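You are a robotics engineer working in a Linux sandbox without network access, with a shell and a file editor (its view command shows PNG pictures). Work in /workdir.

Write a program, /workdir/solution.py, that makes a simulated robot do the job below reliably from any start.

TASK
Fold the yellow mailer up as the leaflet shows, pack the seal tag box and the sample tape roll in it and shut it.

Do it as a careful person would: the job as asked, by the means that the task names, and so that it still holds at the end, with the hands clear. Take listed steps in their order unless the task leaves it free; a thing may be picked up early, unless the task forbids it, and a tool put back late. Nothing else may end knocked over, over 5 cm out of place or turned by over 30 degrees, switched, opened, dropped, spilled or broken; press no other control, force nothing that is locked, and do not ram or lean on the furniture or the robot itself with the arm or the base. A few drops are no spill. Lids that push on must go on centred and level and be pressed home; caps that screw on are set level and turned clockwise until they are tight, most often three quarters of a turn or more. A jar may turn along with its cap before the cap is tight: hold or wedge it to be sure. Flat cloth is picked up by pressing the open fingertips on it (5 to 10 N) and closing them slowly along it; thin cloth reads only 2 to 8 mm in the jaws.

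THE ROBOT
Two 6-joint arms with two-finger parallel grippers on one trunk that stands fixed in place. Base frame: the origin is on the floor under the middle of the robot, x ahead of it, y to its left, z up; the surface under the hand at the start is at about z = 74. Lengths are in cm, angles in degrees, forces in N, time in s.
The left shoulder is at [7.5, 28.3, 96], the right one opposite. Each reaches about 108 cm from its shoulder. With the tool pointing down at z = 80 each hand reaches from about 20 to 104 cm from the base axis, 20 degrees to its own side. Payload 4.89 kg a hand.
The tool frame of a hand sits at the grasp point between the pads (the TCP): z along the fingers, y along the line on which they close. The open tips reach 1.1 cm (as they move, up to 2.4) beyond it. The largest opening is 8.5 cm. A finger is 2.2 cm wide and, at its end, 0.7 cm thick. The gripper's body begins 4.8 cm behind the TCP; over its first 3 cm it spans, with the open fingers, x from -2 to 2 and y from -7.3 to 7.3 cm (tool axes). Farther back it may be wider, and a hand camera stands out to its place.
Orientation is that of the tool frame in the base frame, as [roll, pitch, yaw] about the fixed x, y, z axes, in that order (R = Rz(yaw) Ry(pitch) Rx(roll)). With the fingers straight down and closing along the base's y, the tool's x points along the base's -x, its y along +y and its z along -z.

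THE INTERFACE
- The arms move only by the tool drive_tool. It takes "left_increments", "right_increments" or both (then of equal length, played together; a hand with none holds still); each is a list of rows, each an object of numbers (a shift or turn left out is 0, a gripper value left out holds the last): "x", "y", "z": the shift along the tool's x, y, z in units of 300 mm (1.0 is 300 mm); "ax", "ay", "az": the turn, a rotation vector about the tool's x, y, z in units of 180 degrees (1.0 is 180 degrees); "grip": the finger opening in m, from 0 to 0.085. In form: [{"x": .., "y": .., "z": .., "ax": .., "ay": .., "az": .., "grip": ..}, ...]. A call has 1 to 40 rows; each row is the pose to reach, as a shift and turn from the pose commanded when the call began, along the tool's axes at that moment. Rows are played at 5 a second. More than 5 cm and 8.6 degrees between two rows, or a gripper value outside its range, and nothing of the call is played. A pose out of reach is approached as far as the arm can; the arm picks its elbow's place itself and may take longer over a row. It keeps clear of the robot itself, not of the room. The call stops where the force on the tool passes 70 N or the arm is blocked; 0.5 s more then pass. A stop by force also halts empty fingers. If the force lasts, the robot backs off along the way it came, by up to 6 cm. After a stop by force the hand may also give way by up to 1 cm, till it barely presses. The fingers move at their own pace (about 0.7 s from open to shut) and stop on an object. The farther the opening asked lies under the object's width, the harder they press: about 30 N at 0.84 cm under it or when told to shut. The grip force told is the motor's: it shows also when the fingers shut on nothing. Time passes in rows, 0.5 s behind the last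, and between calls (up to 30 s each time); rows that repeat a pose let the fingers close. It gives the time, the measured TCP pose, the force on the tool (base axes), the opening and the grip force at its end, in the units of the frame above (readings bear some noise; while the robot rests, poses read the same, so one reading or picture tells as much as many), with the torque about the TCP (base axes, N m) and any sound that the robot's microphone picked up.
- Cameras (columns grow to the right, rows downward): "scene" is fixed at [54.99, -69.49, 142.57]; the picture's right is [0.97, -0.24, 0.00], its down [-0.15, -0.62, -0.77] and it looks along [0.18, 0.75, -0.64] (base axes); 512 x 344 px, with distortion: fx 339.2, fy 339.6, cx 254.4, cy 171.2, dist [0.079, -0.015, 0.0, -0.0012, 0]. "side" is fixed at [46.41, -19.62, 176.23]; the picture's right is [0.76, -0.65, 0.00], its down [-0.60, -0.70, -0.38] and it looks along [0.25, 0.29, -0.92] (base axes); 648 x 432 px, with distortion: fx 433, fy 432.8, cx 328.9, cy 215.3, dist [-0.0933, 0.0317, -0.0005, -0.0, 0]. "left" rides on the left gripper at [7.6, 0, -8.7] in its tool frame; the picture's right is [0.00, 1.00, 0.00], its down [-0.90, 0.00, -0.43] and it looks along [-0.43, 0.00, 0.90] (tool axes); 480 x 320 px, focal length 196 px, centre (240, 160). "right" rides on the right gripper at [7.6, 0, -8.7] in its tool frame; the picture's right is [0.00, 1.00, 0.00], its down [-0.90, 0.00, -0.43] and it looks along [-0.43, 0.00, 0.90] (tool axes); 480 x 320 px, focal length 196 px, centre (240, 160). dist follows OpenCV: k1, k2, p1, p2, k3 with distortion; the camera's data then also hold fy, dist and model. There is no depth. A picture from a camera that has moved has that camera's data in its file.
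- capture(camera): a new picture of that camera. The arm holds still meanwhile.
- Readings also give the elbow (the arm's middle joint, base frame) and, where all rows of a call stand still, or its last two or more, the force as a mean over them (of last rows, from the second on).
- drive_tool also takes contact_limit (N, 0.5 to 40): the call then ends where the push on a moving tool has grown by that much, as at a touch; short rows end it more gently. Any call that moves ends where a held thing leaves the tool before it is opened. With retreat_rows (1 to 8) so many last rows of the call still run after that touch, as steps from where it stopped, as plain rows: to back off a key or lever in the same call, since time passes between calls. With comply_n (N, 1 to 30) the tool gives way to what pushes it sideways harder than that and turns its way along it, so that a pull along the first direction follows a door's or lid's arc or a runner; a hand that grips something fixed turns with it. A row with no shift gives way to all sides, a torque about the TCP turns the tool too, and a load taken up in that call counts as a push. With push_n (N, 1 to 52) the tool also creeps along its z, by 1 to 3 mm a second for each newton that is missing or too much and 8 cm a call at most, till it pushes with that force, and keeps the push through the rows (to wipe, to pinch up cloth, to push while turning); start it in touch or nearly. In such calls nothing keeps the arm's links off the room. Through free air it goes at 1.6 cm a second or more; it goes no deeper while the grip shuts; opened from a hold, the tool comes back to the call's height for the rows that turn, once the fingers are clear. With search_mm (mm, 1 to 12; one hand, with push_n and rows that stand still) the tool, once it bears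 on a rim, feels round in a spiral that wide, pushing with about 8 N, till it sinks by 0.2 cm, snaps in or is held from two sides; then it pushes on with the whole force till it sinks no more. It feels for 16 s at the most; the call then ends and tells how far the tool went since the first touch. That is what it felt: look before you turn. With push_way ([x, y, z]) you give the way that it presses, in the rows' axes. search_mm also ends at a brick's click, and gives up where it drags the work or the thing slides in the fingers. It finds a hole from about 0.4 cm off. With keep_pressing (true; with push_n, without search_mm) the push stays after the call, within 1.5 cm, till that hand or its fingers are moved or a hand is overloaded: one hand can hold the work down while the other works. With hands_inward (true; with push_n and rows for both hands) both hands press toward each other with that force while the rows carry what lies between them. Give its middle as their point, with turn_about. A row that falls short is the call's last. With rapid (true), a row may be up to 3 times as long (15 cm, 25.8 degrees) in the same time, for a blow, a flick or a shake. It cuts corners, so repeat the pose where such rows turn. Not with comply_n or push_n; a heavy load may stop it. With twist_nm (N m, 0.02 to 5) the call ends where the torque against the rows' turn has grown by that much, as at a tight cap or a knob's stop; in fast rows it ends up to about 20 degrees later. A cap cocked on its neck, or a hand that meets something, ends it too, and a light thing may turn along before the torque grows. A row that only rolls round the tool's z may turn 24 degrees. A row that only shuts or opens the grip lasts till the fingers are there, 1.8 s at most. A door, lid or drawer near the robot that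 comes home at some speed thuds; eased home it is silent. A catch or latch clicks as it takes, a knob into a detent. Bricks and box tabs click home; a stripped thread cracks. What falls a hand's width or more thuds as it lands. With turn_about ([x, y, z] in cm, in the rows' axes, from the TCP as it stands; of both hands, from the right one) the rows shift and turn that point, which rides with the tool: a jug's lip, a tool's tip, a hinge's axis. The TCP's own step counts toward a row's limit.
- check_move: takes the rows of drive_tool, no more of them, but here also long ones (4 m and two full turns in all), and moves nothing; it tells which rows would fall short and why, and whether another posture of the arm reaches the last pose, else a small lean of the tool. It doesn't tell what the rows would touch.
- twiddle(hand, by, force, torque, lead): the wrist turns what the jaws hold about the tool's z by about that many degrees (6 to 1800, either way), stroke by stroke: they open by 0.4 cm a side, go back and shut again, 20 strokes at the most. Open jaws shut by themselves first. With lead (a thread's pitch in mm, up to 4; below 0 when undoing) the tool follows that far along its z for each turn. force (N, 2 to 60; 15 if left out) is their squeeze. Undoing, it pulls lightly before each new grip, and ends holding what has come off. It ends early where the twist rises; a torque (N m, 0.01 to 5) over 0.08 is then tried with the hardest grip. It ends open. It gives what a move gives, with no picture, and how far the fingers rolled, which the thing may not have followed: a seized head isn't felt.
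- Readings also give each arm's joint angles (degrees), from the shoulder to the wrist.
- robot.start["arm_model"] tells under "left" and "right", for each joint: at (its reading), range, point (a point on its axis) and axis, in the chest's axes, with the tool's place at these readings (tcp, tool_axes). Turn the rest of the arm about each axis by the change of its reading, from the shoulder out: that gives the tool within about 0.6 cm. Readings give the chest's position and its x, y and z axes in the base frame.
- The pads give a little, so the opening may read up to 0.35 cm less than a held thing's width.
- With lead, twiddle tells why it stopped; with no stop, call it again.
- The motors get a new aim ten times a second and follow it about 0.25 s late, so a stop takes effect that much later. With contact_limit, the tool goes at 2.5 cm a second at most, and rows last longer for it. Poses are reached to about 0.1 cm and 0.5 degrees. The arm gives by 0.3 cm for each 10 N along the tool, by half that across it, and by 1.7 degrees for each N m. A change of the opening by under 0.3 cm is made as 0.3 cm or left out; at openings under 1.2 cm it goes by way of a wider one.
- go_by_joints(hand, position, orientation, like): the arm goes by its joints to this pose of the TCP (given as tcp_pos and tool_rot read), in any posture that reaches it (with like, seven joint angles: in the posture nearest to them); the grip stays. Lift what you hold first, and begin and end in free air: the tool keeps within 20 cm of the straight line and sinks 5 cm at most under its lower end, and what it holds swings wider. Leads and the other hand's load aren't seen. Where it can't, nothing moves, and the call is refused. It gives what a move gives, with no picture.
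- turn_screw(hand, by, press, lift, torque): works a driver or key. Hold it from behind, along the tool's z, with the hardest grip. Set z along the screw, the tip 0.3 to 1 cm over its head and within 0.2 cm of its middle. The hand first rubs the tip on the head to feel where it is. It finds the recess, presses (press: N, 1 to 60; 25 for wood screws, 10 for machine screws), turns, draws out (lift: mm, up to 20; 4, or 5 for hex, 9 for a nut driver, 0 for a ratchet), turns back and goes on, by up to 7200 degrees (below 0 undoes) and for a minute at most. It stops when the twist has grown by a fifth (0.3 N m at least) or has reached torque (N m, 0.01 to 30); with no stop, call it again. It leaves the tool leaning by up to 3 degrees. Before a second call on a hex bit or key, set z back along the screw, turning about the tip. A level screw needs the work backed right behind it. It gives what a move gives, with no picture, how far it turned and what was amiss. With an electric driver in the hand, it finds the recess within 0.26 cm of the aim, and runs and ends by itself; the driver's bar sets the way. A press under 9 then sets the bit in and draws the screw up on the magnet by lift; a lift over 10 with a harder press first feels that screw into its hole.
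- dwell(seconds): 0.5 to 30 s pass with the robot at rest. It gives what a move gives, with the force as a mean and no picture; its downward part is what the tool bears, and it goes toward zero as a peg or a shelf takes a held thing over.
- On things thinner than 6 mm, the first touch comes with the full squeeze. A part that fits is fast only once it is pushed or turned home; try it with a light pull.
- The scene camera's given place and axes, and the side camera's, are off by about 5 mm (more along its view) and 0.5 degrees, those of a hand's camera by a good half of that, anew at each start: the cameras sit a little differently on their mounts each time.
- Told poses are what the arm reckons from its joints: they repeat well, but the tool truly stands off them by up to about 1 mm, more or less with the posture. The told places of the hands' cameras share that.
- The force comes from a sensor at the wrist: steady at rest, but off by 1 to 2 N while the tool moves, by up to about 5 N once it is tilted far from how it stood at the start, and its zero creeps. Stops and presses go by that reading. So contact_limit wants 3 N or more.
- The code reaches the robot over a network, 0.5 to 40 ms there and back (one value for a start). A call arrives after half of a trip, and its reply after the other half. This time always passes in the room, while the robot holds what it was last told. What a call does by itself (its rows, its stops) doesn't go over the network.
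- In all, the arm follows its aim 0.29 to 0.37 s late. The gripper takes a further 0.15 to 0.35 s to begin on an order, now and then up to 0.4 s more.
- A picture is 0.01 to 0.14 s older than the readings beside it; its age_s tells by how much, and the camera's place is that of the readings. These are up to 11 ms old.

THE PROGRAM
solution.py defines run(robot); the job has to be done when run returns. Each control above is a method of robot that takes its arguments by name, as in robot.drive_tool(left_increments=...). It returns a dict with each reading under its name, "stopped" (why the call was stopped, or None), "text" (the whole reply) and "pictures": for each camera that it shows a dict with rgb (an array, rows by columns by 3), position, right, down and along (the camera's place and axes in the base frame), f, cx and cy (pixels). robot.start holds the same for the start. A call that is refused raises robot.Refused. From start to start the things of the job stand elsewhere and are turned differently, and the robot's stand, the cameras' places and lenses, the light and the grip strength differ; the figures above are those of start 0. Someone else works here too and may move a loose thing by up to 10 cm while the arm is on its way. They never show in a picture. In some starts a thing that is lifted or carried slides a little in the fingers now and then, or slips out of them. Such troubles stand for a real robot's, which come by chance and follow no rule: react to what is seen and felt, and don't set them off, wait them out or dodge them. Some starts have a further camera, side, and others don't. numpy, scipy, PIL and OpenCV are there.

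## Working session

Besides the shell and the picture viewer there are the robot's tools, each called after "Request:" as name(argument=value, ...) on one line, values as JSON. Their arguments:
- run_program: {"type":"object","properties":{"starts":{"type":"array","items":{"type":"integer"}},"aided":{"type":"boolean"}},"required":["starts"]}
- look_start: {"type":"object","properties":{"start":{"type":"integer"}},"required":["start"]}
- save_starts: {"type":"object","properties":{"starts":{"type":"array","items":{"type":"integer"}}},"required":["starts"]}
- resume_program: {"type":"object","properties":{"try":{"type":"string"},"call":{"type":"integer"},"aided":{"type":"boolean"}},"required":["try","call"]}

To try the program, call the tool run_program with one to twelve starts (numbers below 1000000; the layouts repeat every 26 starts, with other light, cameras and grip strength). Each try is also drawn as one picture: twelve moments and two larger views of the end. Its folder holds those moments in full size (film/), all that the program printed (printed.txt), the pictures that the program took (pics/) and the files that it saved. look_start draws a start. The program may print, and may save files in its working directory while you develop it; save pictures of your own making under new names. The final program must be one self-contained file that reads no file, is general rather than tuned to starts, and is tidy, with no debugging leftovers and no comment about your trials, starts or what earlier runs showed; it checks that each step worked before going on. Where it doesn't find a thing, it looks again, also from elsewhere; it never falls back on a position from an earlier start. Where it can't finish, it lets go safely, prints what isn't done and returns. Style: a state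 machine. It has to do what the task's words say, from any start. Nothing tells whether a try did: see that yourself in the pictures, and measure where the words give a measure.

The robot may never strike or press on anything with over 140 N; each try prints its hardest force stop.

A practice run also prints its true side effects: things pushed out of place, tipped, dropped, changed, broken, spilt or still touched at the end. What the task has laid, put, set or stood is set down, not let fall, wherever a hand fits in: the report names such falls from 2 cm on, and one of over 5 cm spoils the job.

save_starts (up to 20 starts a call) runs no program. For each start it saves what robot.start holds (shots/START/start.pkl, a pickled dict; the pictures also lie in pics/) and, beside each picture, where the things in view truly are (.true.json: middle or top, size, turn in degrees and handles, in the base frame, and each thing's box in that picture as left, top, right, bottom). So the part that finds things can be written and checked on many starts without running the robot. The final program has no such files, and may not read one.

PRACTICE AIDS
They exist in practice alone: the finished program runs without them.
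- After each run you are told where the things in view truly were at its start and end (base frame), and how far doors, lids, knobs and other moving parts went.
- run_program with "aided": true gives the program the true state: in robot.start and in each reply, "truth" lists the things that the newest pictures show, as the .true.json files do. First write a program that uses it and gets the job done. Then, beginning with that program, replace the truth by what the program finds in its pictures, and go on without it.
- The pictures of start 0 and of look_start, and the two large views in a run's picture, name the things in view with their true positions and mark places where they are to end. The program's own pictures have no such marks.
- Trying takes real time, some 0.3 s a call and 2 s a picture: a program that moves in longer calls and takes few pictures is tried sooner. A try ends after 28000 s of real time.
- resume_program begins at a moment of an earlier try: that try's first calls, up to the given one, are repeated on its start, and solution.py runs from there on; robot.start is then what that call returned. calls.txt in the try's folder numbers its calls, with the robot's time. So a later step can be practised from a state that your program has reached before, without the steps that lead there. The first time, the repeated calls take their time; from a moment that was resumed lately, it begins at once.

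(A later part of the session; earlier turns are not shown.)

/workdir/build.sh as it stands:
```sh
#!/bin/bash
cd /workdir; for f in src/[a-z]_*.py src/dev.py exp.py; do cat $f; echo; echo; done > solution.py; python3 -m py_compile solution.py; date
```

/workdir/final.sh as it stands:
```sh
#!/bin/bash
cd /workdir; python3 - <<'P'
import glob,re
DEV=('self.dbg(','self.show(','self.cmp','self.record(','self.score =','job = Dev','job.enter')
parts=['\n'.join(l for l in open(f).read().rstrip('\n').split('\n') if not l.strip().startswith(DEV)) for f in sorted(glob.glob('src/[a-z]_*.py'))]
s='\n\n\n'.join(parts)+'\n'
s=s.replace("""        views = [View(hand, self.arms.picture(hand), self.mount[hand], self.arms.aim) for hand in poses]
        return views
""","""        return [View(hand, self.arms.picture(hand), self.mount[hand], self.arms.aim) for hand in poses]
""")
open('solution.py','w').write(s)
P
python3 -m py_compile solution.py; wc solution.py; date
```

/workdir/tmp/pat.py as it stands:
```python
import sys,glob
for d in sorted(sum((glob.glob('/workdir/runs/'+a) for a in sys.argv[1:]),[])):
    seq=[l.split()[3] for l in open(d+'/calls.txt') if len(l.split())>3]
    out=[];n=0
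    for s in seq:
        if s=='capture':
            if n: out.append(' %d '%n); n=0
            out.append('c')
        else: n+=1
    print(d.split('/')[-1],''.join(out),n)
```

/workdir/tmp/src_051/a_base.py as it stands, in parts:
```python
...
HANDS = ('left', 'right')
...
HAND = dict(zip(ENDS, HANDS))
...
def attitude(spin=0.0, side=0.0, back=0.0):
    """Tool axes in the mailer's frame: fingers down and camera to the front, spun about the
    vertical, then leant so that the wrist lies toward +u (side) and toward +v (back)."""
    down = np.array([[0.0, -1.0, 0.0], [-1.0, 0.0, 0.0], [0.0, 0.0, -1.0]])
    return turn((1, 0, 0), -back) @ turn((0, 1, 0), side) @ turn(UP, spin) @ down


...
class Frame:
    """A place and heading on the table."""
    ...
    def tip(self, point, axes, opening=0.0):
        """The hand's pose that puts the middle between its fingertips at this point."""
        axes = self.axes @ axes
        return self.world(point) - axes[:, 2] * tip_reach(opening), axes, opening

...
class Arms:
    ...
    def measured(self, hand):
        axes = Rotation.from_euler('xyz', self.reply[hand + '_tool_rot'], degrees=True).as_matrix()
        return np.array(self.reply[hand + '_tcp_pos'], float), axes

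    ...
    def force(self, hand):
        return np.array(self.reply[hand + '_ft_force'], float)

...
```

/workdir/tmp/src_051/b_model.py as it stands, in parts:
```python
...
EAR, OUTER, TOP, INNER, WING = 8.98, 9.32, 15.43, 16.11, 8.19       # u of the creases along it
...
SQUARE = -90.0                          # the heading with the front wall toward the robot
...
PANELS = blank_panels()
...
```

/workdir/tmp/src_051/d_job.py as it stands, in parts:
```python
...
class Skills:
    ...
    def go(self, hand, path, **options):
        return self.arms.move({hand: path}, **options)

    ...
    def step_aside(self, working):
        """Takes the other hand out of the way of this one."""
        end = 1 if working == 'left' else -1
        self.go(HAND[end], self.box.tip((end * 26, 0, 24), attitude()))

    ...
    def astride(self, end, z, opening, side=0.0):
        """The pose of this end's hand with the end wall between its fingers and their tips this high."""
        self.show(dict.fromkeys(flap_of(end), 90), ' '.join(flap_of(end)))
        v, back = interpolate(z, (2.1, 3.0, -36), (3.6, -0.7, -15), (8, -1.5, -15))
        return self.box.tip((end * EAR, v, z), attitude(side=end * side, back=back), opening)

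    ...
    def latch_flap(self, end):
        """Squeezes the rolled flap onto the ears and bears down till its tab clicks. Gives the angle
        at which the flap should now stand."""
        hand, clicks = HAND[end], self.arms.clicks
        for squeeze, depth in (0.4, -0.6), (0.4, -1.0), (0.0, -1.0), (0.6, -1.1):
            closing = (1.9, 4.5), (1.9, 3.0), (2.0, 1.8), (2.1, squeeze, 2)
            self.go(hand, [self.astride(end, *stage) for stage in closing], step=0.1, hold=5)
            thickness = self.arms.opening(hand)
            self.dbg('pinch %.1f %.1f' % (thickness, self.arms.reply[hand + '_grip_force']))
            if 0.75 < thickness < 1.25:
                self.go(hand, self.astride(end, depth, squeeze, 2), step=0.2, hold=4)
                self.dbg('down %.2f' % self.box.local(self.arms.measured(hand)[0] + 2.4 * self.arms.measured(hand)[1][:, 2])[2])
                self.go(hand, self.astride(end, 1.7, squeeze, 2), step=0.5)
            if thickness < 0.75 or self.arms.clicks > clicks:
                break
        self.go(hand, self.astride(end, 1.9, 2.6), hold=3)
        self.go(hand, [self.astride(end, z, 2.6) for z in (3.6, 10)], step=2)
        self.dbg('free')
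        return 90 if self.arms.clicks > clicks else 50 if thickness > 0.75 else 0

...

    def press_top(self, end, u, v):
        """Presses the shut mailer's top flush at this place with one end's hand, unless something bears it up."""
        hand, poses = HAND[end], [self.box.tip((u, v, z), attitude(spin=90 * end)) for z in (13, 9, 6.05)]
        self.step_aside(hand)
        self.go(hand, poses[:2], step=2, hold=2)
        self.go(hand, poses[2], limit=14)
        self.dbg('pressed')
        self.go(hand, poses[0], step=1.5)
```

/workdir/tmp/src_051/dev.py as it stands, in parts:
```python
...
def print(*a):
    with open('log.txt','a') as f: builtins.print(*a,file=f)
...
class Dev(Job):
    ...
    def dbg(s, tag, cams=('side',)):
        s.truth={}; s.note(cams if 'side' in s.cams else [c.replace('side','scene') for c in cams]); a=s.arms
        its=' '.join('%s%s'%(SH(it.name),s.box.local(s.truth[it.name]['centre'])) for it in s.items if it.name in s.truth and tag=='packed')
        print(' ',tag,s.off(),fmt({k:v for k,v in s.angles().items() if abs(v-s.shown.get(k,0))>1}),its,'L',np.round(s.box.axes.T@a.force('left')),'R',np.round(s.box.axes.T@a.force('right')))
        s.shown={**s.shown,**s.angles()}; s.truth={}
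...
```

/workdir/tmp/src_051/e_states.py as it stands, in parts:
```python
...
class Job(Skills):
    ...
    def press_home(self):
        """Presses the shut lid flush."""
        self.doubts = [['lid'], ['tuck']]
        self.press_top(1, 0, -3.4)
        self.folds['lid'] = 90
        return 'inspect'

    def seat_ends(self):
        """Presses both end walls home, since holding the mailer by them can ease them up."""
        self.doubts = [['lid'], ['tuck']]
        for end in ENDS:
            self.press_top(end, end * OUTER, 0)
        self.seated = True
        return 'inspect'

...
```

```bash
cd /workdir && python3 tmp/pat.py '04[67]_*' '050_*' | sed -E 's/ .*12 c 4 cc 12 c 4 cc//' | cut -c1-150; sed -n '125,200p' runs/051_start216/calls.txt | tr '\n' ';' | sed 's/ s drive_tool//g'; ls runs | tr '\n' ' ' | tail -c 1500; cat NOTES* 2>/dev/null | head -50
```

```text
046_start26 19 c 4 cc 15 c 4 cc 2 c 8 cc 6 cc 2 c 8 cc 10 cc 10 cc 12 cc 12 cc 0
046_start29 19 c 4 cc 15 c 4 cc 2 c 8 cc 6 cc 2 c 8 cc 10 cc 10 cc 12 cc 12 cc 0
046_start32 19 c 4 cc 15 c 4 cc 2 c 5 cc 2 c 8 cc 6 cc 2 c 8 cc 10 cc 10 cc 12 cc 13 cc 0
046_start45 19 c 4 cc 15 c 4 cc 2 c 8 cc 6 cc 2 c 8 cc 10 cc 10 cc 12 cc 12 cc 0
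046_start46 20 c 4 cc 16 c 4 cc 2 c 8 cc 6 cc 2 c 8 cc 10 cc 10 cc 12 cc 12 cc 0
046_start47 19 c 4 cc 15 c 4 cc 2 c 8 cc 6 cc 2 c 8 cc 10 cc 10 cc 12 cc 12 cc 0
046_start48 19 c 4 cc 15 c 4 cc 2 c 8 cc 6 cc 2 c 8 cc 10 cc 10 cc 12 cc 12 cc 0
046_start49 19 c 4 cc 15 c 4 cc 2 c 8 cc 6 cc 2 c 7 cc 2 c 8 cc 10 cc 10 cc 12 cc 12 cc 0
046_start50 19 c 4 cc 15 c 4 cc 2 c 8 cc 6 cc 2 c 8 cc 10 cc 10 cc 12 cc 12 cc 0
046_start51 19 c 4 cc 15 c 4 cc 2 c 8 cc 6 cc 2 c 8 cc 10 cc 10 cc 12 cc 13 cc 0
047_start105 19 c 4 cc 15 c 4 cc 2 c 8 cc 6 cc 2 c 8 cc 10 cc 10 cc 12 cc 12 cc 0
047_start106 19 c 4 cc 15 c 4 cc 2 c 6 cc 2 c 8 cc 6 cc 2 c 8 cc 10 cc 10 cc 12 cc 12 cc 0
047_start108 19 c 4 cc 15 c 4 cc 2 c 8 cc 6 cc 2 c 8 cc 10 cc 10 cc 12 cc 12 cc 0
047_start109 19 c 4 cc 15 c 4 cc 2 c 8 cc 6 cc 2 c 6 cc 2 c 8 cc 10 cc 10 cc 12 cc 13 cc 0
047_start111 19 c 4 cc 15 c 4 cc 2 c 8 cc 6 cc 2 c 8 cc 10 cc 10 cc 12 cc 12 cc 0
047_start112 19 c 4 cc 15 c 4 cc 2 c 8 cc 6 cc 2 c 8 cc 10 cc 10 cc 12 cc 12 cc 0
047_start113 19 c 4 cc 15 c 4 cc 2 c 8 cc 6 cc 2 c 8 cc 10 cc 10 cc 12 cc 12 cc 0
047_start114 19 c 4 cc 15 c 4 cc 2 c 8 cc 6 cc 2 c 8 cc 10 cc 10 cc 12 cc 12 cc 0
050_start130 19 c 4 cc 15 c 4 cc 2 c 8 cc 6 cc 2 c 8 cc 10 cc 10 cc 12 cc 12 cc 9 cc 0
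050_start132  1 cc 1 c 1 cc 1 c 1 cc 1 c 1 cc 1 c 1 cc 1 c 1 cc 1 c 1 cc 2
050_start135 19 c 4 cc 15 c 4 cc 2 c 8 cc 6 cc 2 c 8 cc 10 cc 10 cc 12 cc 13 cc 9 cc 0
050_start136 19 c 4 cc 15 c 4 cc 2 c 8 cc 8 cc 6 cc 2 c 8 cc 10 cc 10 cc 12 cc 12 cc 9 cc 0
050_start139 22 c 4 cc 16 c 4 cc 2 c 8 cc 6 cc 2 c 8 cc 10 cc 10 cc 12 cc 12 cc 9 cc 0
050_start145 22 c 4 cc 18 c 4 cc 2 c 8 cc 6 cc 2 c 8 cc 10 cc 10 cc 12 cc 12 cc 9 cc 0
050_start146 19 c 4 cc 15 c 4 cc 2 c 8 cc 6 cc 2 c 8 cc 10 cc 10 cc 12 cc 12 cc 9 cc 0
050_start147 22 c 4 cc 15 c 4 cc 2 c 8 cc 6 cc 2 c 8 cc 10 cc 10 cc 12 cc 12 cc 9 cc 0
050_start148 19 c 4 cc 15 c 4 cc 2 c 8 cc 6 cc 2 c 8 cc 10 cc 10 cc 12 cc 12 cc 9 cc 0
050_start149 19 c 4 cc 15 c 4 cc 2 c 8 cc 6 cc 2 c 8 cc 10 cc 10 cc 12 cc 12 cc 9 cc 0
050_start150 19 c 4 cc 15 c 4 cc 2 c 8 cc 6 cc 2 c 8 cc 10 cc 10 cc 12 cc 12 cc 9 cc 0
050_start153 19 c 4 cc 15 c 4 cc 2 c 8 cc 6 cc 2 c 8 cc 10 cc 10 cc 12 cc 12 cc 9 cc 0
125 332.5;126 334.6;127 339.4;128 339.4 s capture;129 339.5 s capture;130 344.9;131 347.6;132 350.0;133 353.9;134 356.2;135 359.2;136 361.9;137 364.9;138 369.0;139 372.1;140 380.0;141 383.6;142 386.9;143 391.6;144 395.9;145 397.5;146 401.1;147 405.8;148 407.7;149 411.4;150 416.1;151 417.9;152 422.6;153 427.2;154 429.1;155 431.5;156 433.5;157 435.6;158 435.6 s capture;159 438.1;160 439.9;161 442.0;162 446.3;163 446.3 s capture;164 446.3 s capture;165 451.7;166 454.4;167 456.9;168 461.3;169 462.6;170 465.8;171 468.4;172 471.5;173 474.2;174 477.6;175 482.5;176 485.2;177 488.7;178 492.9;179 494.6;180 496.0;181 498.1;182 500.2;183 500.2 s capture;184 501.4;185 503.5;186 504.9;187 509.0;188 509.0 s capture;189 509.1 s capture;190 512.1;191 514.8;192 516.7;193 517.9;194 522.4;195 525.5;196 533.4;197 537.0;198 540.3;199 545.1;200 549.4;003_start17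 004_start17 005_start17 006_start17 007_start17 008_start17 009_start17 010_start17 011_start17 012_start17 013_start17 014_start17 015_start17 016_start17 017_start17 018_start17 019_start17 020_start17 021_start17 022_start17 023_start17 024_start17 025_start17 026_start17 027_start17 028_start17 029_start17 030_start17 031_start17 032_start17 033_start17 034_start10 034_start19 034_start4 035_start10 036_start0 036_start19 036_start4 037_start19 038_start19 039_start0 039_start1 039_start12 039_start2 039_start3 039_start4 040_start0 041_start0 042_start0 042_start14 042_start3 042_start5 042_start6 042_start7 042_start8 042_start9 043_start0 044_start10 044_start11 044_start13 044_start15 044_start16 044_start17 044_start18 044_start19 045_start17 046_start26 046_start29 046_start32 046_start45 046_start46 046_start47 046_start48 046_start49 046_start50 046_start51 047_start105 047_start106 047_start108 047_start109 047_start111 047_start112 047_start113 047_start114 048_start113 048_start15 048_start16 048_start17 048_start19 048_start49 049_start16 050_start130 050_start132 050_start135 050_start136 050_start139 050_start145 050_start146 050_start147 050_start148 050_start149 050_start150 050_start153 051_start132 051_start211 051_start212 051_start213 051_start214 051_start215 051_start216 051_start217 051_start218 051_start219 051_start220 051_start221 052_start211 052_start213 052_start216 # notes (dev only)
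mailer frame: u=right end, v=toward lid, yaw as in truth (canonical -90: front wall toward robot). table z=74, card 0.3 thick
hinges: front v=-5.16 (len 6.17), back v=5.16, lid v=11.26, tuck v=21.23 (to 26.6), outer |u|=9.32, top 15.43, inner 16.11 (to 22.08, tab 22.38 +-0.9)
ears |u|=8.98 (to 13.7; v 5.45..11.15), wings |u|=8.19 (to 12.7); slot |u| 8.35..8.8, v+-1.08; outer wall v+-5.33, top +-4.98, inner end +-4.62
leaflet: 2 front+back up, 3 ears in, 4 outer up, 5 roll over, 6 wings+tuck, 7 lid
closed tip 2.4 beyond TCP, half sizes x~1.0 y~0.6; open tip 1.1. arm stiffness ~22 N/cm. table mu~0.33, finger mu~0.7; dragging with open fingers pressed 9N works
crease: elastic to ~15deg (front 1 Nm/rad), rest = 0.556*(max-7.5); torque 0.2-0.27 Nm (front)
friction lift of an edge works with 5N push for end flap; slips for front wall. table edge x=53/58/63 parallel to y
hand camera off by ~3mm
creep: holding 20s gives rest ~0.585*max; wall limit 162deg; wall >135deg levers ears backwards (140 -> ears ok again). => walls to 138 hold 20s -> ~80
table torsion friction acts at the corners of the pressed panel. pressing drags card outward (arm coupling 0.3) -> compensate
PLAN: park items if in way; drag blank to yaw -90, front wall over table edge; front wall from below; pinch front wall+tilt, other finger under wing, back wall;
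 ears by fingertip (lean 45), end flaps friction lift + roll with open gripper + pinch; pack; wings, tuck, lid
dev files: lib0.py (Rig helper), vis0.py (load/project/rectify), mont.py (montage), shots/N (true data)
gripper outline (tool): pad 3.75 long; closed y: 3.2 at 4.9 behind tip, 6.2 at 8.7; body r=4; block to x=-6 at z -8..-12; camera to x=9.7 at z -8..-11.5
REVISED wall plan (Y): L presses back wall, R lifts overhanging front about back crease (pre-crease ~50deg); L presses base leaning to robot; R pushes lid from right to 138; then front wall.
code in src/*.py, build with ./build.sh (dev adds src/dev.py)
wing outline (|u|,v): (8.19,11.5),(9.3,11.7),(10.9,12.7),(12.3,14.2),(13.4,15.8),(13.4,18.6),(8.19,20.7); tuck halfwidth 7.76 to v=26.75 r=2.5
kin.py/dry.py: offline kinematics check (python3 dry.py [start edge y]); sim speed ~1.15 s real per robot s + 2 s per picture
ears: push to 155 (147 true), hold 5 -> 85; but hand pushed walls outward (75->65); finger under wing bends wing 17
a contact stop resets BOTH hands' commanded pose (holder loses press) -> use push_n+keep_pressing
end flap lift: finger closed at v=-2.6 (not on tab), face = tip-0.5; push_n 6 with still rows in its OWN call, then position arc spiralling in
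friction lift of end flap is unreliable -> OPTION E: drag box so table edge at v=-2.5, lift flap's front edge from below; then drag back on table
holder must be between fold and tipping edge: back wall: holder v=-2.5 lean 70 spin 0 30N; pusher at tuck side edge r=17.8 then vertical; front wall: holder (-5,1.7) 35N
run 024: flap lift from table edge works; roll jams (top 50, inner 117) when walls at 68-74: ears stick up. walls have friction hysteresis (push in again -> top of band)
holder spin 90 knuckles block walls at 79deg. two-hand slide lags 0.9 of 5cm at 7N
run 025: pushing walls to 92 restores 81/78; roll still jams with bw 70. NEW: P0 pre-crease; P1 hold base: back to 92, front to 105; P2 hold left flap: both to 158 (ears go back ~35); slide A->B (overshoot .55); ears; rolls
run 026: back overfold 160 -> 94 OK (ear push drops it to 80, re-push needed); front overfold slid box. jam = ear sticking up is pivot + friction lock. NEXT: holder PINCHES front wall at 91
run 027: front pinch (spin 90*end) works, fw=91; lid re-push -> bw 93 but flap lift hits WING and pushes bw to 85; roll reaches top70/inner108, no click yet
run 028: CLICK! after shutting astride (grip 0) push hand DOWN 1.5cm (28N) -> 'heard: click', stays latched (top 79, inner 100), bw->89
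run 030: left roll: pinch WITH downward drag jams tab on base (top 92/inner 71, opening 1.9); neutral re-pinch -> 71/109 stays (no click). => pinch neutral, retry till opening<1.2, THEN push down till click.
 end-wall pinch can square/slide the box precisely. end state of 030 = both ends rolled, box at (68.7,2.4), good resume point
lid plan: wings like ears (holder pinches other end); tuck: pinch from above, rotate to lean -90 (NOT overfold: its spring holds lid); close with vertical hand astride corner (needs tuck>=106 at lid 57)
run 031: left click at 31N (3rd 0.5 step). wings (push to 162 -> 87) OK, tuck pinch crease (->54) OK, astride closing w/o holder OK but lid lags 6deg: keep tuck held longer
run 033: LID SHUTS & HOLDS (no click): astride_lid (lid,tuck,reach,rise -0.3): (48,120,3),(55,122,3),(61,119,3),(66,114,2.9),(70,110,2.6); open front finger to v=-6 (o 8.2) z 6.8; down to z 5.6 -> 91. press at front 8N -> 92
FINAL SEQ: park, rotate/slide to edge v=-6.5; precrease back; L holds base: back 92, front 100; L holds flap: back 160; R pinches front(48deg) upright; L ears; handover pinch; R ears; slide to edge v=-2.3; repush back (97); roll R; roll L; slide to v=-7.5; pack (lean -13); wings; tuck; lid
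VISION (src/c_vision.py): hand cams only. log(G/B): yellow .9-1.3, table .3-.43, floor .1; purple -.65; teal log(R/G)<-.2. cut edges of card are brown -> use camera-facing face. tmp/col.py has truth(s)
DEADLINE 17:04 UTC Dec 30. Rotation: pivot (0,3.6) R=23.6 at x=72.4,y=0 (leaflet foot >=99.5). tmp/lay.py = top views
run 034 (4,10,19; parallel, 18min; ./lg 034_start4 shows log; looks saved as lookNN.pkl): vision OK, pack OK. after pre-crease base stays tilted 20 (look only while base held). edge 53: lean -50 at y~0 meets robot body. edge 63: lid push near reach limit.
 slide slips ~45%. roll: pinch at z 3.5 self-locks (finger friction) -> pinch LOW (z~1.3), then press top with shut fingers
run 035: slide r=12 depth -1.3 gives 65-85% of turn. USE aided:true FOR EXPERIMENTS (tally). src/x_check.txt = check_move sweep (cat into exp.py; check_all(j.arms,edge))
run 036 (full machine): all up to ears OK. low pinch gives 110/70 but springs out on release -> must latch WHILE pinched. mkres.py RUN K > exp.py sets state for resume at look K
run 037: low pinch + friction push down (tip cmd z 0.4) clicks at 24-26N, friction capacity 30N (grip 20.8). palm would touch at lean -33,z~1.4. pack OK; agreement fails with items inside
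run 038 (resume): catch_flap, latch, pack, wings, tuck, lid ALL WORK (lid 87 before final press). 
run 039 (aided 0,1,4,12,2,3): 1,4,12,2 whole job. ./lgs RUN = state sequence + warnings
039 lessons: out-of-reach row resets commanded pose -> resync aim when hand free. back ear jams (tip digs in flap) when wall>=94 -> push low, model back 83. latch force ~1.25*grip -> pinch lighter (0.4). `place` slide unsafe with upright lid
041: check_move sweep clean for edges 52.6, 64.5
042 (aided 0,3,5,6,7,8,9,14): 6 whole; 0 and 6 failed at lid (box turned 49deg, lid 51)
043: new two-point lid swing + lid_again retry WORK. ears jam = ear tip drops into slot when wall>=92 -> overfold 162, front held 88 for ears. latch tries reordered
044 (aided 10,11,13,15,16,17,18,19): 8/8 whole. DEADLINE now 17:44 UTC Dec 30
```

```bash
cd /workdir && cat > exp.py <<'P'
def setup(s):
    a=s.arms; s.box=Frame(0,0,SQUARE); p,ax,_=s.astride(1,1.9,6); q,bx=a.measured('right')
    R=bx@ax.T; yaw=SQUARE+np.degrees(np.arctan2(R[1,0],R[0,0]))
    s.box=Frame(0,0,yaw); p,_,_=s.astride(1,1.9,6); s.box=Frame(*(q-p)[:2],yaw)
    a.aim['left']=a.aim['left'][:2]+(0.0,); a.aim['right']=a.aim['right'][:2]+(6.0,)
    print('box',s.box.x,s.box.y,yaw); s.dbg('start')
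def first_state(s):
    setup(s)
    print(s.latch_flap(1))
    return 'done'
Dev.first_state=first_state
P
./build.sh
```

```text
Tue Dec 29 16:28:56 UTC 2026
```

Request:
resume_program(try="051_start216", call=142, aided=true)

```text
start 216: the program ran to its end; ended at 432 s after 24 calls; force stops 0; side effects: sample mailer front is still touched; picture: runs/053_start216/film.png
truly, at the start (base frame, cm): yellow mailer middle [77.6, -4.8, 74.1], turned 15.0 degrees; seal tag box middle [71.7, 31.8, 74.8], turned -39.0 degrees; yellow mailer inside top [77.5, -4.5, 74.3], turned 15.0 degrees; sample tape roll middle [85.1, -30.2, 74.9], turned 134.0 degrees; yellow mailer left front ear middle [68.8, -15.5, 74.1], turned to -0.0 degrees (shut 90.0, open 0.0); yellow mailer left lid wing middle [63.5, 8.3, 74.1], turned to 0.0 degrees (shut 90.0, open 0.0); yellow mailer front wall middle [79.7, -12.8, 74.1], turned to 0.0 degrees (shut 90.0, open 0.0); yellow mailer tuck flap middle [71.6, 18.3, 74.1], turned to -0.0 degrees (shut 90.0, open 0.0); yellow mailer left wall top middle [62.4, -8.8, 74.1], turned to -0.0 degrees (shut 90.0, open 0.0); yellow mailer left inner wall middle [59.2, -9.6, 74.1], turned to -0.0 degrees (shut 90.0, open 0.0); yellow mailer left outer wall middle [65.6, -8.0, 74.1], turned to -0.0 degrees (shut 90.0, open 0.0); yellow mailer lid middle [73.6, 10.9, 74.1], turned to -0.0 degrees (shut 90.0, open 0.0); yellow mailer left back ear middle [64.7, 0.1, 74.1], turned to 0.0 degrees (shut 90.0, open 0.0); yellow mailer right front ear middle [90.6, -9.8, 74.1], turned to -0.0 degrees (shut 90.0, open 0.0); yellow mailer back wall middle [75.6, 3.1, 74.1], turned to -0.0 degrees (shut 90.0, open 0.0);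 yellow mailer right lid wing middle [83.7, 13.5, 74.1], turned to 0.0 degrees (shut 90.0, open 0.0)
truly, at the end (base frame, cm): yellow mailer middle [60.9, 0.0, 74.2], turned -90.0 degrees; seal tag box middle [71.7, 31.8, 74.8], turned -39.0 degrees; yellow mailer inside top [61.3, 0.0, 74.3], turned -90.0 degrees; sample tape roll middle [75.8, -33.5, 74.9], turned 134.0 degrees; yellow mailer left front ear middle [58.0, 9.1, 77.0], turned to 86.0 degrees (shut 90.0, open 0.0); yellow mailer front wall middle [55.8, 0.0, 77.2], turned to 91.3 degrees (shut 90.0, open 0.0); yellow mailer right wall top middle [60.9, -9.0, 80.3], turned to 93.3 degrees (shut 90.0, open 0.0); yellow mailer right lid wing middle [66.2, -10.4, 85.3], turned to 0.1 degrees (shut 90.0, open 0.0); yellow mailer left back ear middle [63.9, 9.4, 77.1], turned to 80.2 degrees (shut 90.0, open 0.0); yellow mailer right inner wall middle [60.9, -8.6, 77.3], turned to 86.0 degrees (shut 90.0, open 0.0); yellow mailer right outer wall middle [60.9, -9.4, 77.2], turned to 89.6 degrees (shut 90.0, open 0.0); yellow mailer left outer wall middle [60.9, 12.4, 74.2], turned to 0.8 degrees (shut 90.0, open 0.0); yellow mailer right back ear middle [63.8, -9.0, 77.1], turned to 89.4 degrees (shut 90.0, open 0.0); yellow mailer lid middle [66.2, 0.0, 85.3], turned to 0.8 degrees (shut 90.0, open 0.0); yellow mailer back wall middle [66.1, 0.0, 77.2], turned to 88.5 degrees (shut 90.0, open 0.0); yellow mailer left wall top middle [60.9, 15.8, 74.2], turned to -0.2 degrees (shut 90.0, open 0.0)
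truly, parts that move: yellow mailer left front ear turns from 90 (shut) to 0 (open) degrees: -0 at the start, -0 to 157.6 on the way, 86 at the end; yellow mailer left lid wing turns from 90 (shut) to 0 (open) degrees: 0 at the start, 0 to 0.2 on the way, 0.2 at the end; yellow mailer front wall turns from 90 (shut) to 0 (open) degrees: 0 at the start, 0 to 100.1 on the way, 91.3 at the end; yellow mailer tuck flap turns from 90 (shut) to 0 (open) degrees: -0 at the start, -0 to 1 on the way, 1 at the end; yellow mailer left wall top turns from 90 (shut) to 0 (open) degrees: -0 at the start, -0.3 to 0.1 on the way, -0.2 at the end; yellow mailer left inner wall turns from 90 (shut) to 0 (open) degrees: -0 at the start, -0 to 0.3 on the way, 0.2 at the end; yellow mailer left outer wall turns from 90 (shut) to 0 (open) degrees: -0 at the start, -0 to 0.8 on the way, 0.8 at the end; yellow mailer lid turns from 90 (shut) to 0 (open) degrees: -0 at the start, -0.4 to 8.2 on the way, 0.8 at the end
```

```bash
cd /workdir && cat $(ls -d runs/* | tail -1)/log.txt
```

```text
box 60.88898211763297 0.13961618550522914 -89.98854709804196
  start d[0.14 0.05] 0.2 bw=85 fw=91 lbe=80 lfe=86 rbe=89 rfe=89 riw=73 row=88 rwt=78  L [0. 1. 1.] R [-1. -3.  2.]
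  pinch 1.0 30.8 d[ 0.1  -0.03] 0.4 t1 riw=111 row=90 rwt=69  L [-3. -1.  4.] R [ 2. -0.  1.]
  down 1.61 d[ 0.08 -0.07] 0.6   L [-2.  0. -0.] R [ 4. -5. 45.]
  pinch 0.9 32.7 d[ 0.1  -0.03] 0.4 riw=114 rwt=66  L [-2. -0.  2.] R [ 1. -0.  1.]
  down 1.46 d[ 0.08 -0.07] 0.6 riw=109 rwt=71  L [-2. -0.  1.] R [ 5. -4. 52.]
  pinch 0.9 42.6 d[ 0.14 -0.03] 0.2 riw=115 rwt=65  L [-1. -1.  3.] R [0. 0. 0.]
  down 1.67 d[ 0.08 -0.07] 0.6 riw=111 rwt=69  L [-1.  1.  0.] R [ 4. -6. 55.]
  pinch 1.0 16.3 d[ 0.1  -0.03] 0.4 riw=116 rwt=64  L [-3. -1.  2.] R [2. 0. 0.]
   # heard: click
  down 1.09 d[ 0.08 -0.07] 0.6 bw=88 riw=86 rwt=95  L [-1. -1. -1.] R [ 4. -3. 43.]
  free d[ 0.14 -0.01] -0.0 rwt=93  L [-1.  1.  1.] R [ 0. -0.  0.]
90
The mailer is folded, packed and shut.
```

```bash
cd /workdir && sed -i 's/for squeeze, depth in (0.4, -0.6), (0.4, -1.0), (0.0, -1.0), (0.6, -1.1):/for squeeze, depth in (0.6, -1.0), (0.7, -1.3), (0.4, -1.0), (0.6, -1.4):/' src/d_job.py && grep -n "for squeeze" src/d_job.py && ./build.sh
```

```text
379:        for squeeze, depth in (0.6, -1.0), (0.7, -1.3), (0.4, -1.0), (0.6, -1.4):
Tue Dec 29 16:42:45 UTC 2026
```

Request:
resume_program(try="051_start216", call=142, aided=true)

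```text
start 216: the program ran to its end; ended at 401 s after 9 calls; force stops 0; side effects: sample mailer front is still touched; picture: runs/054_start216/film.png
truly, at the start (base frame, cm): yellow mailer middle [77.6, -4.8, 74.1], turned 15.0 degrees; seal tag box middle [71.7, 31.8, 74.8], turned -39.0 degrees; yellow mailer inside top [77.5, -4.5, 74.3], turned 15.0 degrees; sample tape roll middle [85.1, -30.2, 74.9], turned 134.0 degrees; yellow mailer left front ear middle [68.8, -15.5, 74.1], turned to -0.0 degrees (shut 90.0, open 0.0); yellow mailer left lid wing middle [63.5, 8.3, 74.1], turned to 0.0 degrees (shut 90.0, open 0.0); yellow mailer front wall middle [79.7, -12.8, 74.1], turned to 0.0 degrees (shut 90.0, open 0.0); yellow mailer tuck flap middle [71.6, 18.3, 74.1], turned to -0.0 degrees (shut 90.0, open 0.0); yellow mailer left wall top middle [62.4, -8.8, 74.1], turned to -0.0 degrees (shut 90.0, open 0.0); yellow mailer left inner wall middle [59.2, -9.6, 74.1], turned to -0.0 degrees (shut 90.0, open 0.0); yellow mailer left outer wall middle [65.6, -8.0, 74.1], turned to -0.0 degrees (shut 90.0, open 0.0); yellow mailer lid middle [73.6, 10.9, 74.1], turned to -0.0 degrees (shut 90.0, open 0.0); yellow mailer left back ear middle [64.7, 0.1, 74.1], turned to 0.0 degrees (shut 90.0, open 0.0); yellow mailer right front ear middle [90.6, -9.8, 74.1], turned to -0.0 degrees (shut 90.0, open 0.0); yellow mailer back wall middle [75.6, 3.1, 74.1], turned to -0.0 degrees (shut 90.0, open 0.0); yellow mailer right lid wing middle [83.7, 13.5, 74.1], turned to 0.0 degrees (shut 90.0, open 0.0)
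truly, at the end (base frame, cm): yellow mailer middle [60.9, 0.0, 74.2], turned -90.0 degrees; seal tag box middle [71.7, 31.8, 74.8], turned -39.0 degrees; yellow mailer inside top [61.3, 0.0, 74.3], turned -90.0 degrees; sample tape roll middle [75.8, -33.5, 74.9], turned 134.0 degrees; yellow mailer left front ear middle [58.0, 9.1, 77.0], turned to 86.0 degrees (shut 90.0, open 0.0); yellow mailer front wall middle [55.8, 0.0, 77.2], turned to 91.3 degrees (shut 90.0, open 0.0); yellow mailer right wall top middle [60.9, -9.0, 80.3], turned to 90.2 degrees (shut 90.0, open 0.0); yellow mailer right lid wing middle [66.2, -10.4, 85.3], turned to 0.1 degrees (shut 90.0, open 0.0); yellow mailer left back ear middle [63.9, 9.4, 77.1], turned to 80.2 degrees (shut 90.0, open 0.0); yellow mailer right inner wall middle [60.9, -8.6, 77.4], turned to 89.2 degrees (shut 90.0, open 0.0); yellow mailer right front ear middle [58.1, -9.0, 77.1], turned to 89.5 degrees (shut 90.0, open 0.0); yellow mailer right outer wall middle [60.9, -9.4, 77.3], turned to 89.5 degrees (shut 90.0, open 0.0); yellow mailer left outer wall middle [60.9, 12.4, 74.2], turned to 0.8 degrees (shut 90.0, open 0.0); yellow mailer lid middle [66.2, 0.0, 85.3], turned to 0.9 degrees (shut 90.0, open 0.0); yellow mailer back wall middle [66.1, 0.0, 77.3], turned to 88.5 degrees (shut 90.0, open 0.0); yellow mailer left wall top middle [60.9, 15.8, 74.2], turned to -0.0 degrees (shut 90.0, open 0.0)
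truly, parts that move: yellow mailer left front ear turns from 90 (shut) to 0 (open) degrees: -0 at the start, -0 to 86 on the way, 86 at the end; yellow mailer left lid wing turns from 90 (shut) to 0 (open) degrees: 0 at the start, 0 to 0 on the way, 0 at the end; yellow mailer front wall turns from 90 (shut) to 0 (open) degrees: 0 at the start, 0 to 91.4 on the way, 91.3 at the end; yellow mailer tuck flap turns from 90 (shut) to 0 (open) degrees: -0 at the start, -0 to -0 on the way, -0 at the end; yellow mailer left wall top turns from 90 (shut) to 0 (open) degrees: -0 at the start, -0.2 to -0 on the way, -0 at the end; yellow mailer left inner wall turns from 90 (shut) to 0 (open) degrees: -0 at the start, -0 to -0 on the way, -0 at the end; yellow mailer left outer wall turns from 90 (shut) to 0 (open) degrees: -0 at the start, -0 to 0.8 on the way, 0.8 at the end; yellow mailer lid turns from 90 (shut) to 0 (open) degrees: -0 at the start, -0 to 0.9 on the way, 0.9 at the end
```

```bash
cd /workdir && cat $(ls -d runs/* | tail -1)/log.txt
```

```text
box 60.88898211763297 0.13961618550522914 -89.98854709804196
  start d[0.14 0.05] 0.2 bw=85 fw=91 lbe=80 lfe=86 rbe=89 rfe=89 riw=73 row=88 rwt=78  L [0. 1. 1.] R [-1. -3.  2.]
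  pinch 1.0 16.9 d[ 0.1  -0.03] 0.4 t1 riw=111 row=90 rwt=69  L [-3. -1.  4.] R [2. 0. 1.]
   # heard: click
  down 1.15 d[ 0.06 -0.07] 0.6 bw=88 riw=90 rwt=91  L [-2. -1.  0.] R [ 4. -4. 46.]
  free d[ 0.14 -0.01] -0.0   L [-1.  1.  2.] R [-0. -0. -1.]
90
The mailer is folded, packed and shut.
```

```bash
cd /workdir && python3 - <<'P'
f='src/d_job.py'; s=open(f).read()
old=s[s.index("    def press_top("):]
new='''    def press_top(self, end, u, v, height, most):
        """Presses the shut mailer's top at this place with one end's hand, to this height or with this force."""
        hand, poses = HAND[end], [self.box.tip((u, v, z), attitude(spin=90 * end)) for z in (13, 9, height)]
        self.step_aside(hand)
        self.go(hand, poses[:2], step=2, hold=2)
        self.go(hand, poses[2], limit=most)
        self.dbg('pressed')
        self.go(hand, poses[0], step=1.5)
'''
s=s.replace(old,new); open(f,'w').write(s)
f='src/e_states.py'; s=open(f).read()
s=s.replace("self.press_top(1, 0, -3.4)","self.press_top(1, 0, -3.4, height=6.05, most=14)").replace("self.press_top(end, end * OUTER, 0)","self.press_top(end, end * OUTER, 0, height=5.4, most=26)")
open(f,'w').write(s)
P
cat > exp.py <<'P'
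def first_state(s):
    s.box=Frame(66.6,0.6,-90); s.edge=Frame(58.6,0,-90); s.packed=True
    s.folds={n:90.0 for n in PANELS if n!='base'}; s.folds['back']=89
    for h in HANDS: s.arms.aim[h]=s.arms.aim[h][:2]+(0.0,)
    return 'inspect'
Dev.first_state=first_state
P
./build.sh; sed -n '290,309p' runs/051_start216/calls.txt | tr '\n' ';'
```

```text
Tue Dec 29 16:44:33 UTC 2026
290 739.9 s drive_tool;291 742.4 s drive_tool;292 743.2 s drive_tool;293 744.9 s drive_tool;294 746.7 s drive_tool;295 748.4 s drive_tool;296 753.0 s drive_tool;297 753.0 s capture;298 753.0 s capture;299 758.3 s drive_tool;300 761.1 s drive_tool;301 763.0 s drive_tool;302 764.6 s drive_tool;303 767.7 s drive_tool;304 771.5 s drive_tool;305 773.4 s drive_tool;306 775.0 s drive_tool;307 779.7 s drive_tool;308 779.7 s capture;309 779.7 s capture;
```

Request:
resume_program(try="051_start216", call=296, aided=true)

```text
start 216: the program ran to its end; ended at 782 s after 18 calls; force stops 0; side effects: none; picture: runs/055_start216/film.png
truly, at the start (base frame, cm): yellow mailer middle [77.6, -4.8, 74.1], turned 15.0 degrees; seal tag box middle [71.7, 31.8, 74.8], turned -39.0 degrees; yellow mailer inside top [77.5, -4.5, 74.3], turned 15.0 degrees; sample tape roll middle [85.1, -30.2, 74.9], turned 134.0 degrees; yellow mailer left front ear middle [68.8, -15.5, 74.1], turned to -0.0 degrees (shut 90.0, open 0.0); yellow mailer left lid wing middle [63.5, 8.3, 74.1], turned to 0.0 degrees (shut 90.0, open 0.0); yellow mailer front wall middle [79.7, -12.8, 74.1], turned to 0.0 degrees (shut 90.0, open 0.0); yellow mailer tuck flap middle [71.6, 18.3, 74.1], turned to -0.0 degrees (shut 90.0, open 0.0); yellow mailer left wall top middle [62.4, -8.8, 74.1],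 turned to -0.0 degrees (shut 90.0, open 0.0); yellow mailer left inner wall middle [59.2, -9.6, 74.1], turned to -0.0 degrees (shut 90.0, open 0.0); yellow mailer left outer wall middle [65.6, -8.0, 74.1], turned to -0.0 degrees (shut 90.0, open 0.0); yellow mailer lid middle [73.6, 10.9, 74.1], turned to -0.0 degrees (shut 90.0, open 0.0); yellow mailer left back ear middle [64.7, 0.1, 74.1], turned to 0.0 degrees (shut 90.0, open 0.0); yellow mailer right front ear middle [90.6, -9.8, 74.1], turned to -0.0 degrees (shut 90.0, open 0.0); yellow mailer back wall middle [75.6, 3.1, 74.1], turned to -0.0 degrees (shut 90.0, open 0.0); yellow mailer right lid wing middle [83.7, 13.5, 74.1], turned to 0.0 degrees (shut 90.0, open 0.0)
truly, at the end (base frame, cm): yellow mailer right wall top middle [66.6, -8.4, 80.3], turned to 90.3 degrees (shut 90.0, open 0.0); yellow mailer left wall top middle [66.5, 9.6, 80.2], turned to 92.4 degrees (shut 90.0, open 0.0); yellow mailer right outer wall middle [66.6, -8.8, 77.2], turned to 89.5 degrees (shut 90.0, open 0.0); yellow mailer left outer wall middle [66.5, 9.9, 77.2], turned to 89.6 degrees (shut 90.0, open 0.0); yellow mailer right inner wall middle [66.6, -8.1, 77.3], turned to 89.0 degrees (shut 90.0, open 0.0); yellow mailer left inner wall middle [66.5, 9.2, 77.3], turned to 86.9 degrees (shut 90.0, open 0.0); yellow mailer lid middle [66.6, 0.6, 80.0], turned to 91.5 degrees (shut 90.0, open 0.0); yellow mailer back wall middle [71.7, 0.6, 77.2], turned to 91.1 degrees (shut 90.0, open 0.0); yellow mailer tuck flap middle [61.7, 0.6, 77.1], turned to 88.1 degrees (shut 90.0, open 0.0); yellow mailer front wall middle [61.4, 0.6, 77.2], turned to 89.3 degrees (shut 90.0, open 0.0)
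truly, parts that move: yellow mailer left front ear turns from 90 (shut) to 0 (open) degrees: -0 at the start, -0 to 90 on the way, 89.4 at the end; yellow mailer left lid wing turns from 90 (shut) to 0 (open) degrees: 0 at the start, 0 to 165.8 on the way, 91 at the end; yellow mailer front wall turns from 90 (shut) to 0 (open) degrees: 0 at the start, 0 to 92.4 on the way, 89.3 at the end; yellow mailer tuck flap turns from 90 (shut) to 0 (open) degrees: -0 at the start, -0 to 116.4 on the way, 88.1 at the end; yellow mailer left wall top turns from 90 (shut) to 0 (open) degrees: -0 at the start, -0.2 to 98.1 on the way, 92.4 at the end; yellow mailer left inner wall turns from 90 (shut) to 0 (open) degrees: -0 at the start, -0 to 109.7 on the way, 86.9 at the end; yellow mailer left outer wall turns from 90 (shut) to 0 (open) degrees: -0 at the start, -0 to 90.4 on the way, 89.6 at the end; yellow mailer lid turns from 90 (shut) to 0 (open) degrees: -0 at the start, -9.5 to 91.5 on the way, 91.5 at the end
```

```bash
cd /workdir && cat $(ls -d runs/* | tail -1)/log.txt
```

```text
*1 seen 0.94 lid=89 tuck=90 (66.8 0.8 -90.7) d[ 0.2  -0.24] 1.0 lbe=90 lfe=89 lid=92 liw=90 llw=91 low=90 lwt=89 rbe=90 riw=101 rlw=89 row=90 rwt=78 
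== seat_ends  t=754 c=4
  pressed d[ 0.21 -0.25] 0.9 bw=91 fw=89 lbe=90 lfe=90 lid=92 liw=87 llw=91 low=90 lwt=92 rlw=89 rwt=78 tf=88  L [-0. -4. 21.] R [-0.  0. -1.]
  pressed d[ 0.2  -0.24] 0.8 rbe=90 riw=89 row=90 rwt=90  L [-0.  1. -0.] R [-1. -5. 19.]
*2 seen 0.95 lid=90 tuck=90 (66.8 0.8 -91.3) d[ 0.24 -0.26] 1.6 lbe=90 lfe=89 lid=92 liw=87 llw=91 low=90 lwt=92 rbe=90 riw=89 rlw=89 row=90 rwt=90 
The mailer is folded, packed and shut.
```

```bash
cd /workdir && : > exp.py && ./final.sh && awk 'length>120{print FILENAME": "FNR": "length}' solution.py; cp solution.py tmp/final_056.py; rm -rf tmp/src_056; cp -r src tmp/src_056; diff tmp/final_051.py solution.py
```

```text
 1484  8717 73055 solution.py
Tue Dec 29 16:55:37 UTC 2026
990c990
<         for squeeze, depth in (0.4, -0.6), (0.4, -1.0), (0.0, -1.0), (0.6, -1.1):
---
>         for squeeze, depth in (0.6, -1.0), (0.7, -1.3), (0.4, -1.0), (0.6, -1.4):
1102,1104c1102,1104
<     def press_top(self, end, u, v):
<         """Presses the shut mailer's top flush at this place with one end's hand, unless something bears it up."""
<         hand, poses = HAND[end], [self.box.tip((u, v, z), attitude(spin=90 * end)) for z in (13, 9, 6.05)]
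---
>     def press_top(self, end, u, v, height, most):
>         """Presses the shut mailer's top at this place with one end's hand, to this height or with this force."""
>         hand, poses = HAND[end], [self.box.tip((u, v, z), attitude(spin=90 * end)) for z in (13, 9, height)]
1107c1107
<         self.go(hand, poses[2], limit=14)
---
>         self.go(hand, poses[2], limit=most)
1438c1438
<         self.press_top(1, 0, -3.4)
---
>         self.press_top(1, 0, -3.4, height=6.05, most=14)
1446c1446
<             self.press_top(end, end * OUTER, 0)
---
>             self.press_top(end, end * OUTER, 0, height=5.4, most=26)
```

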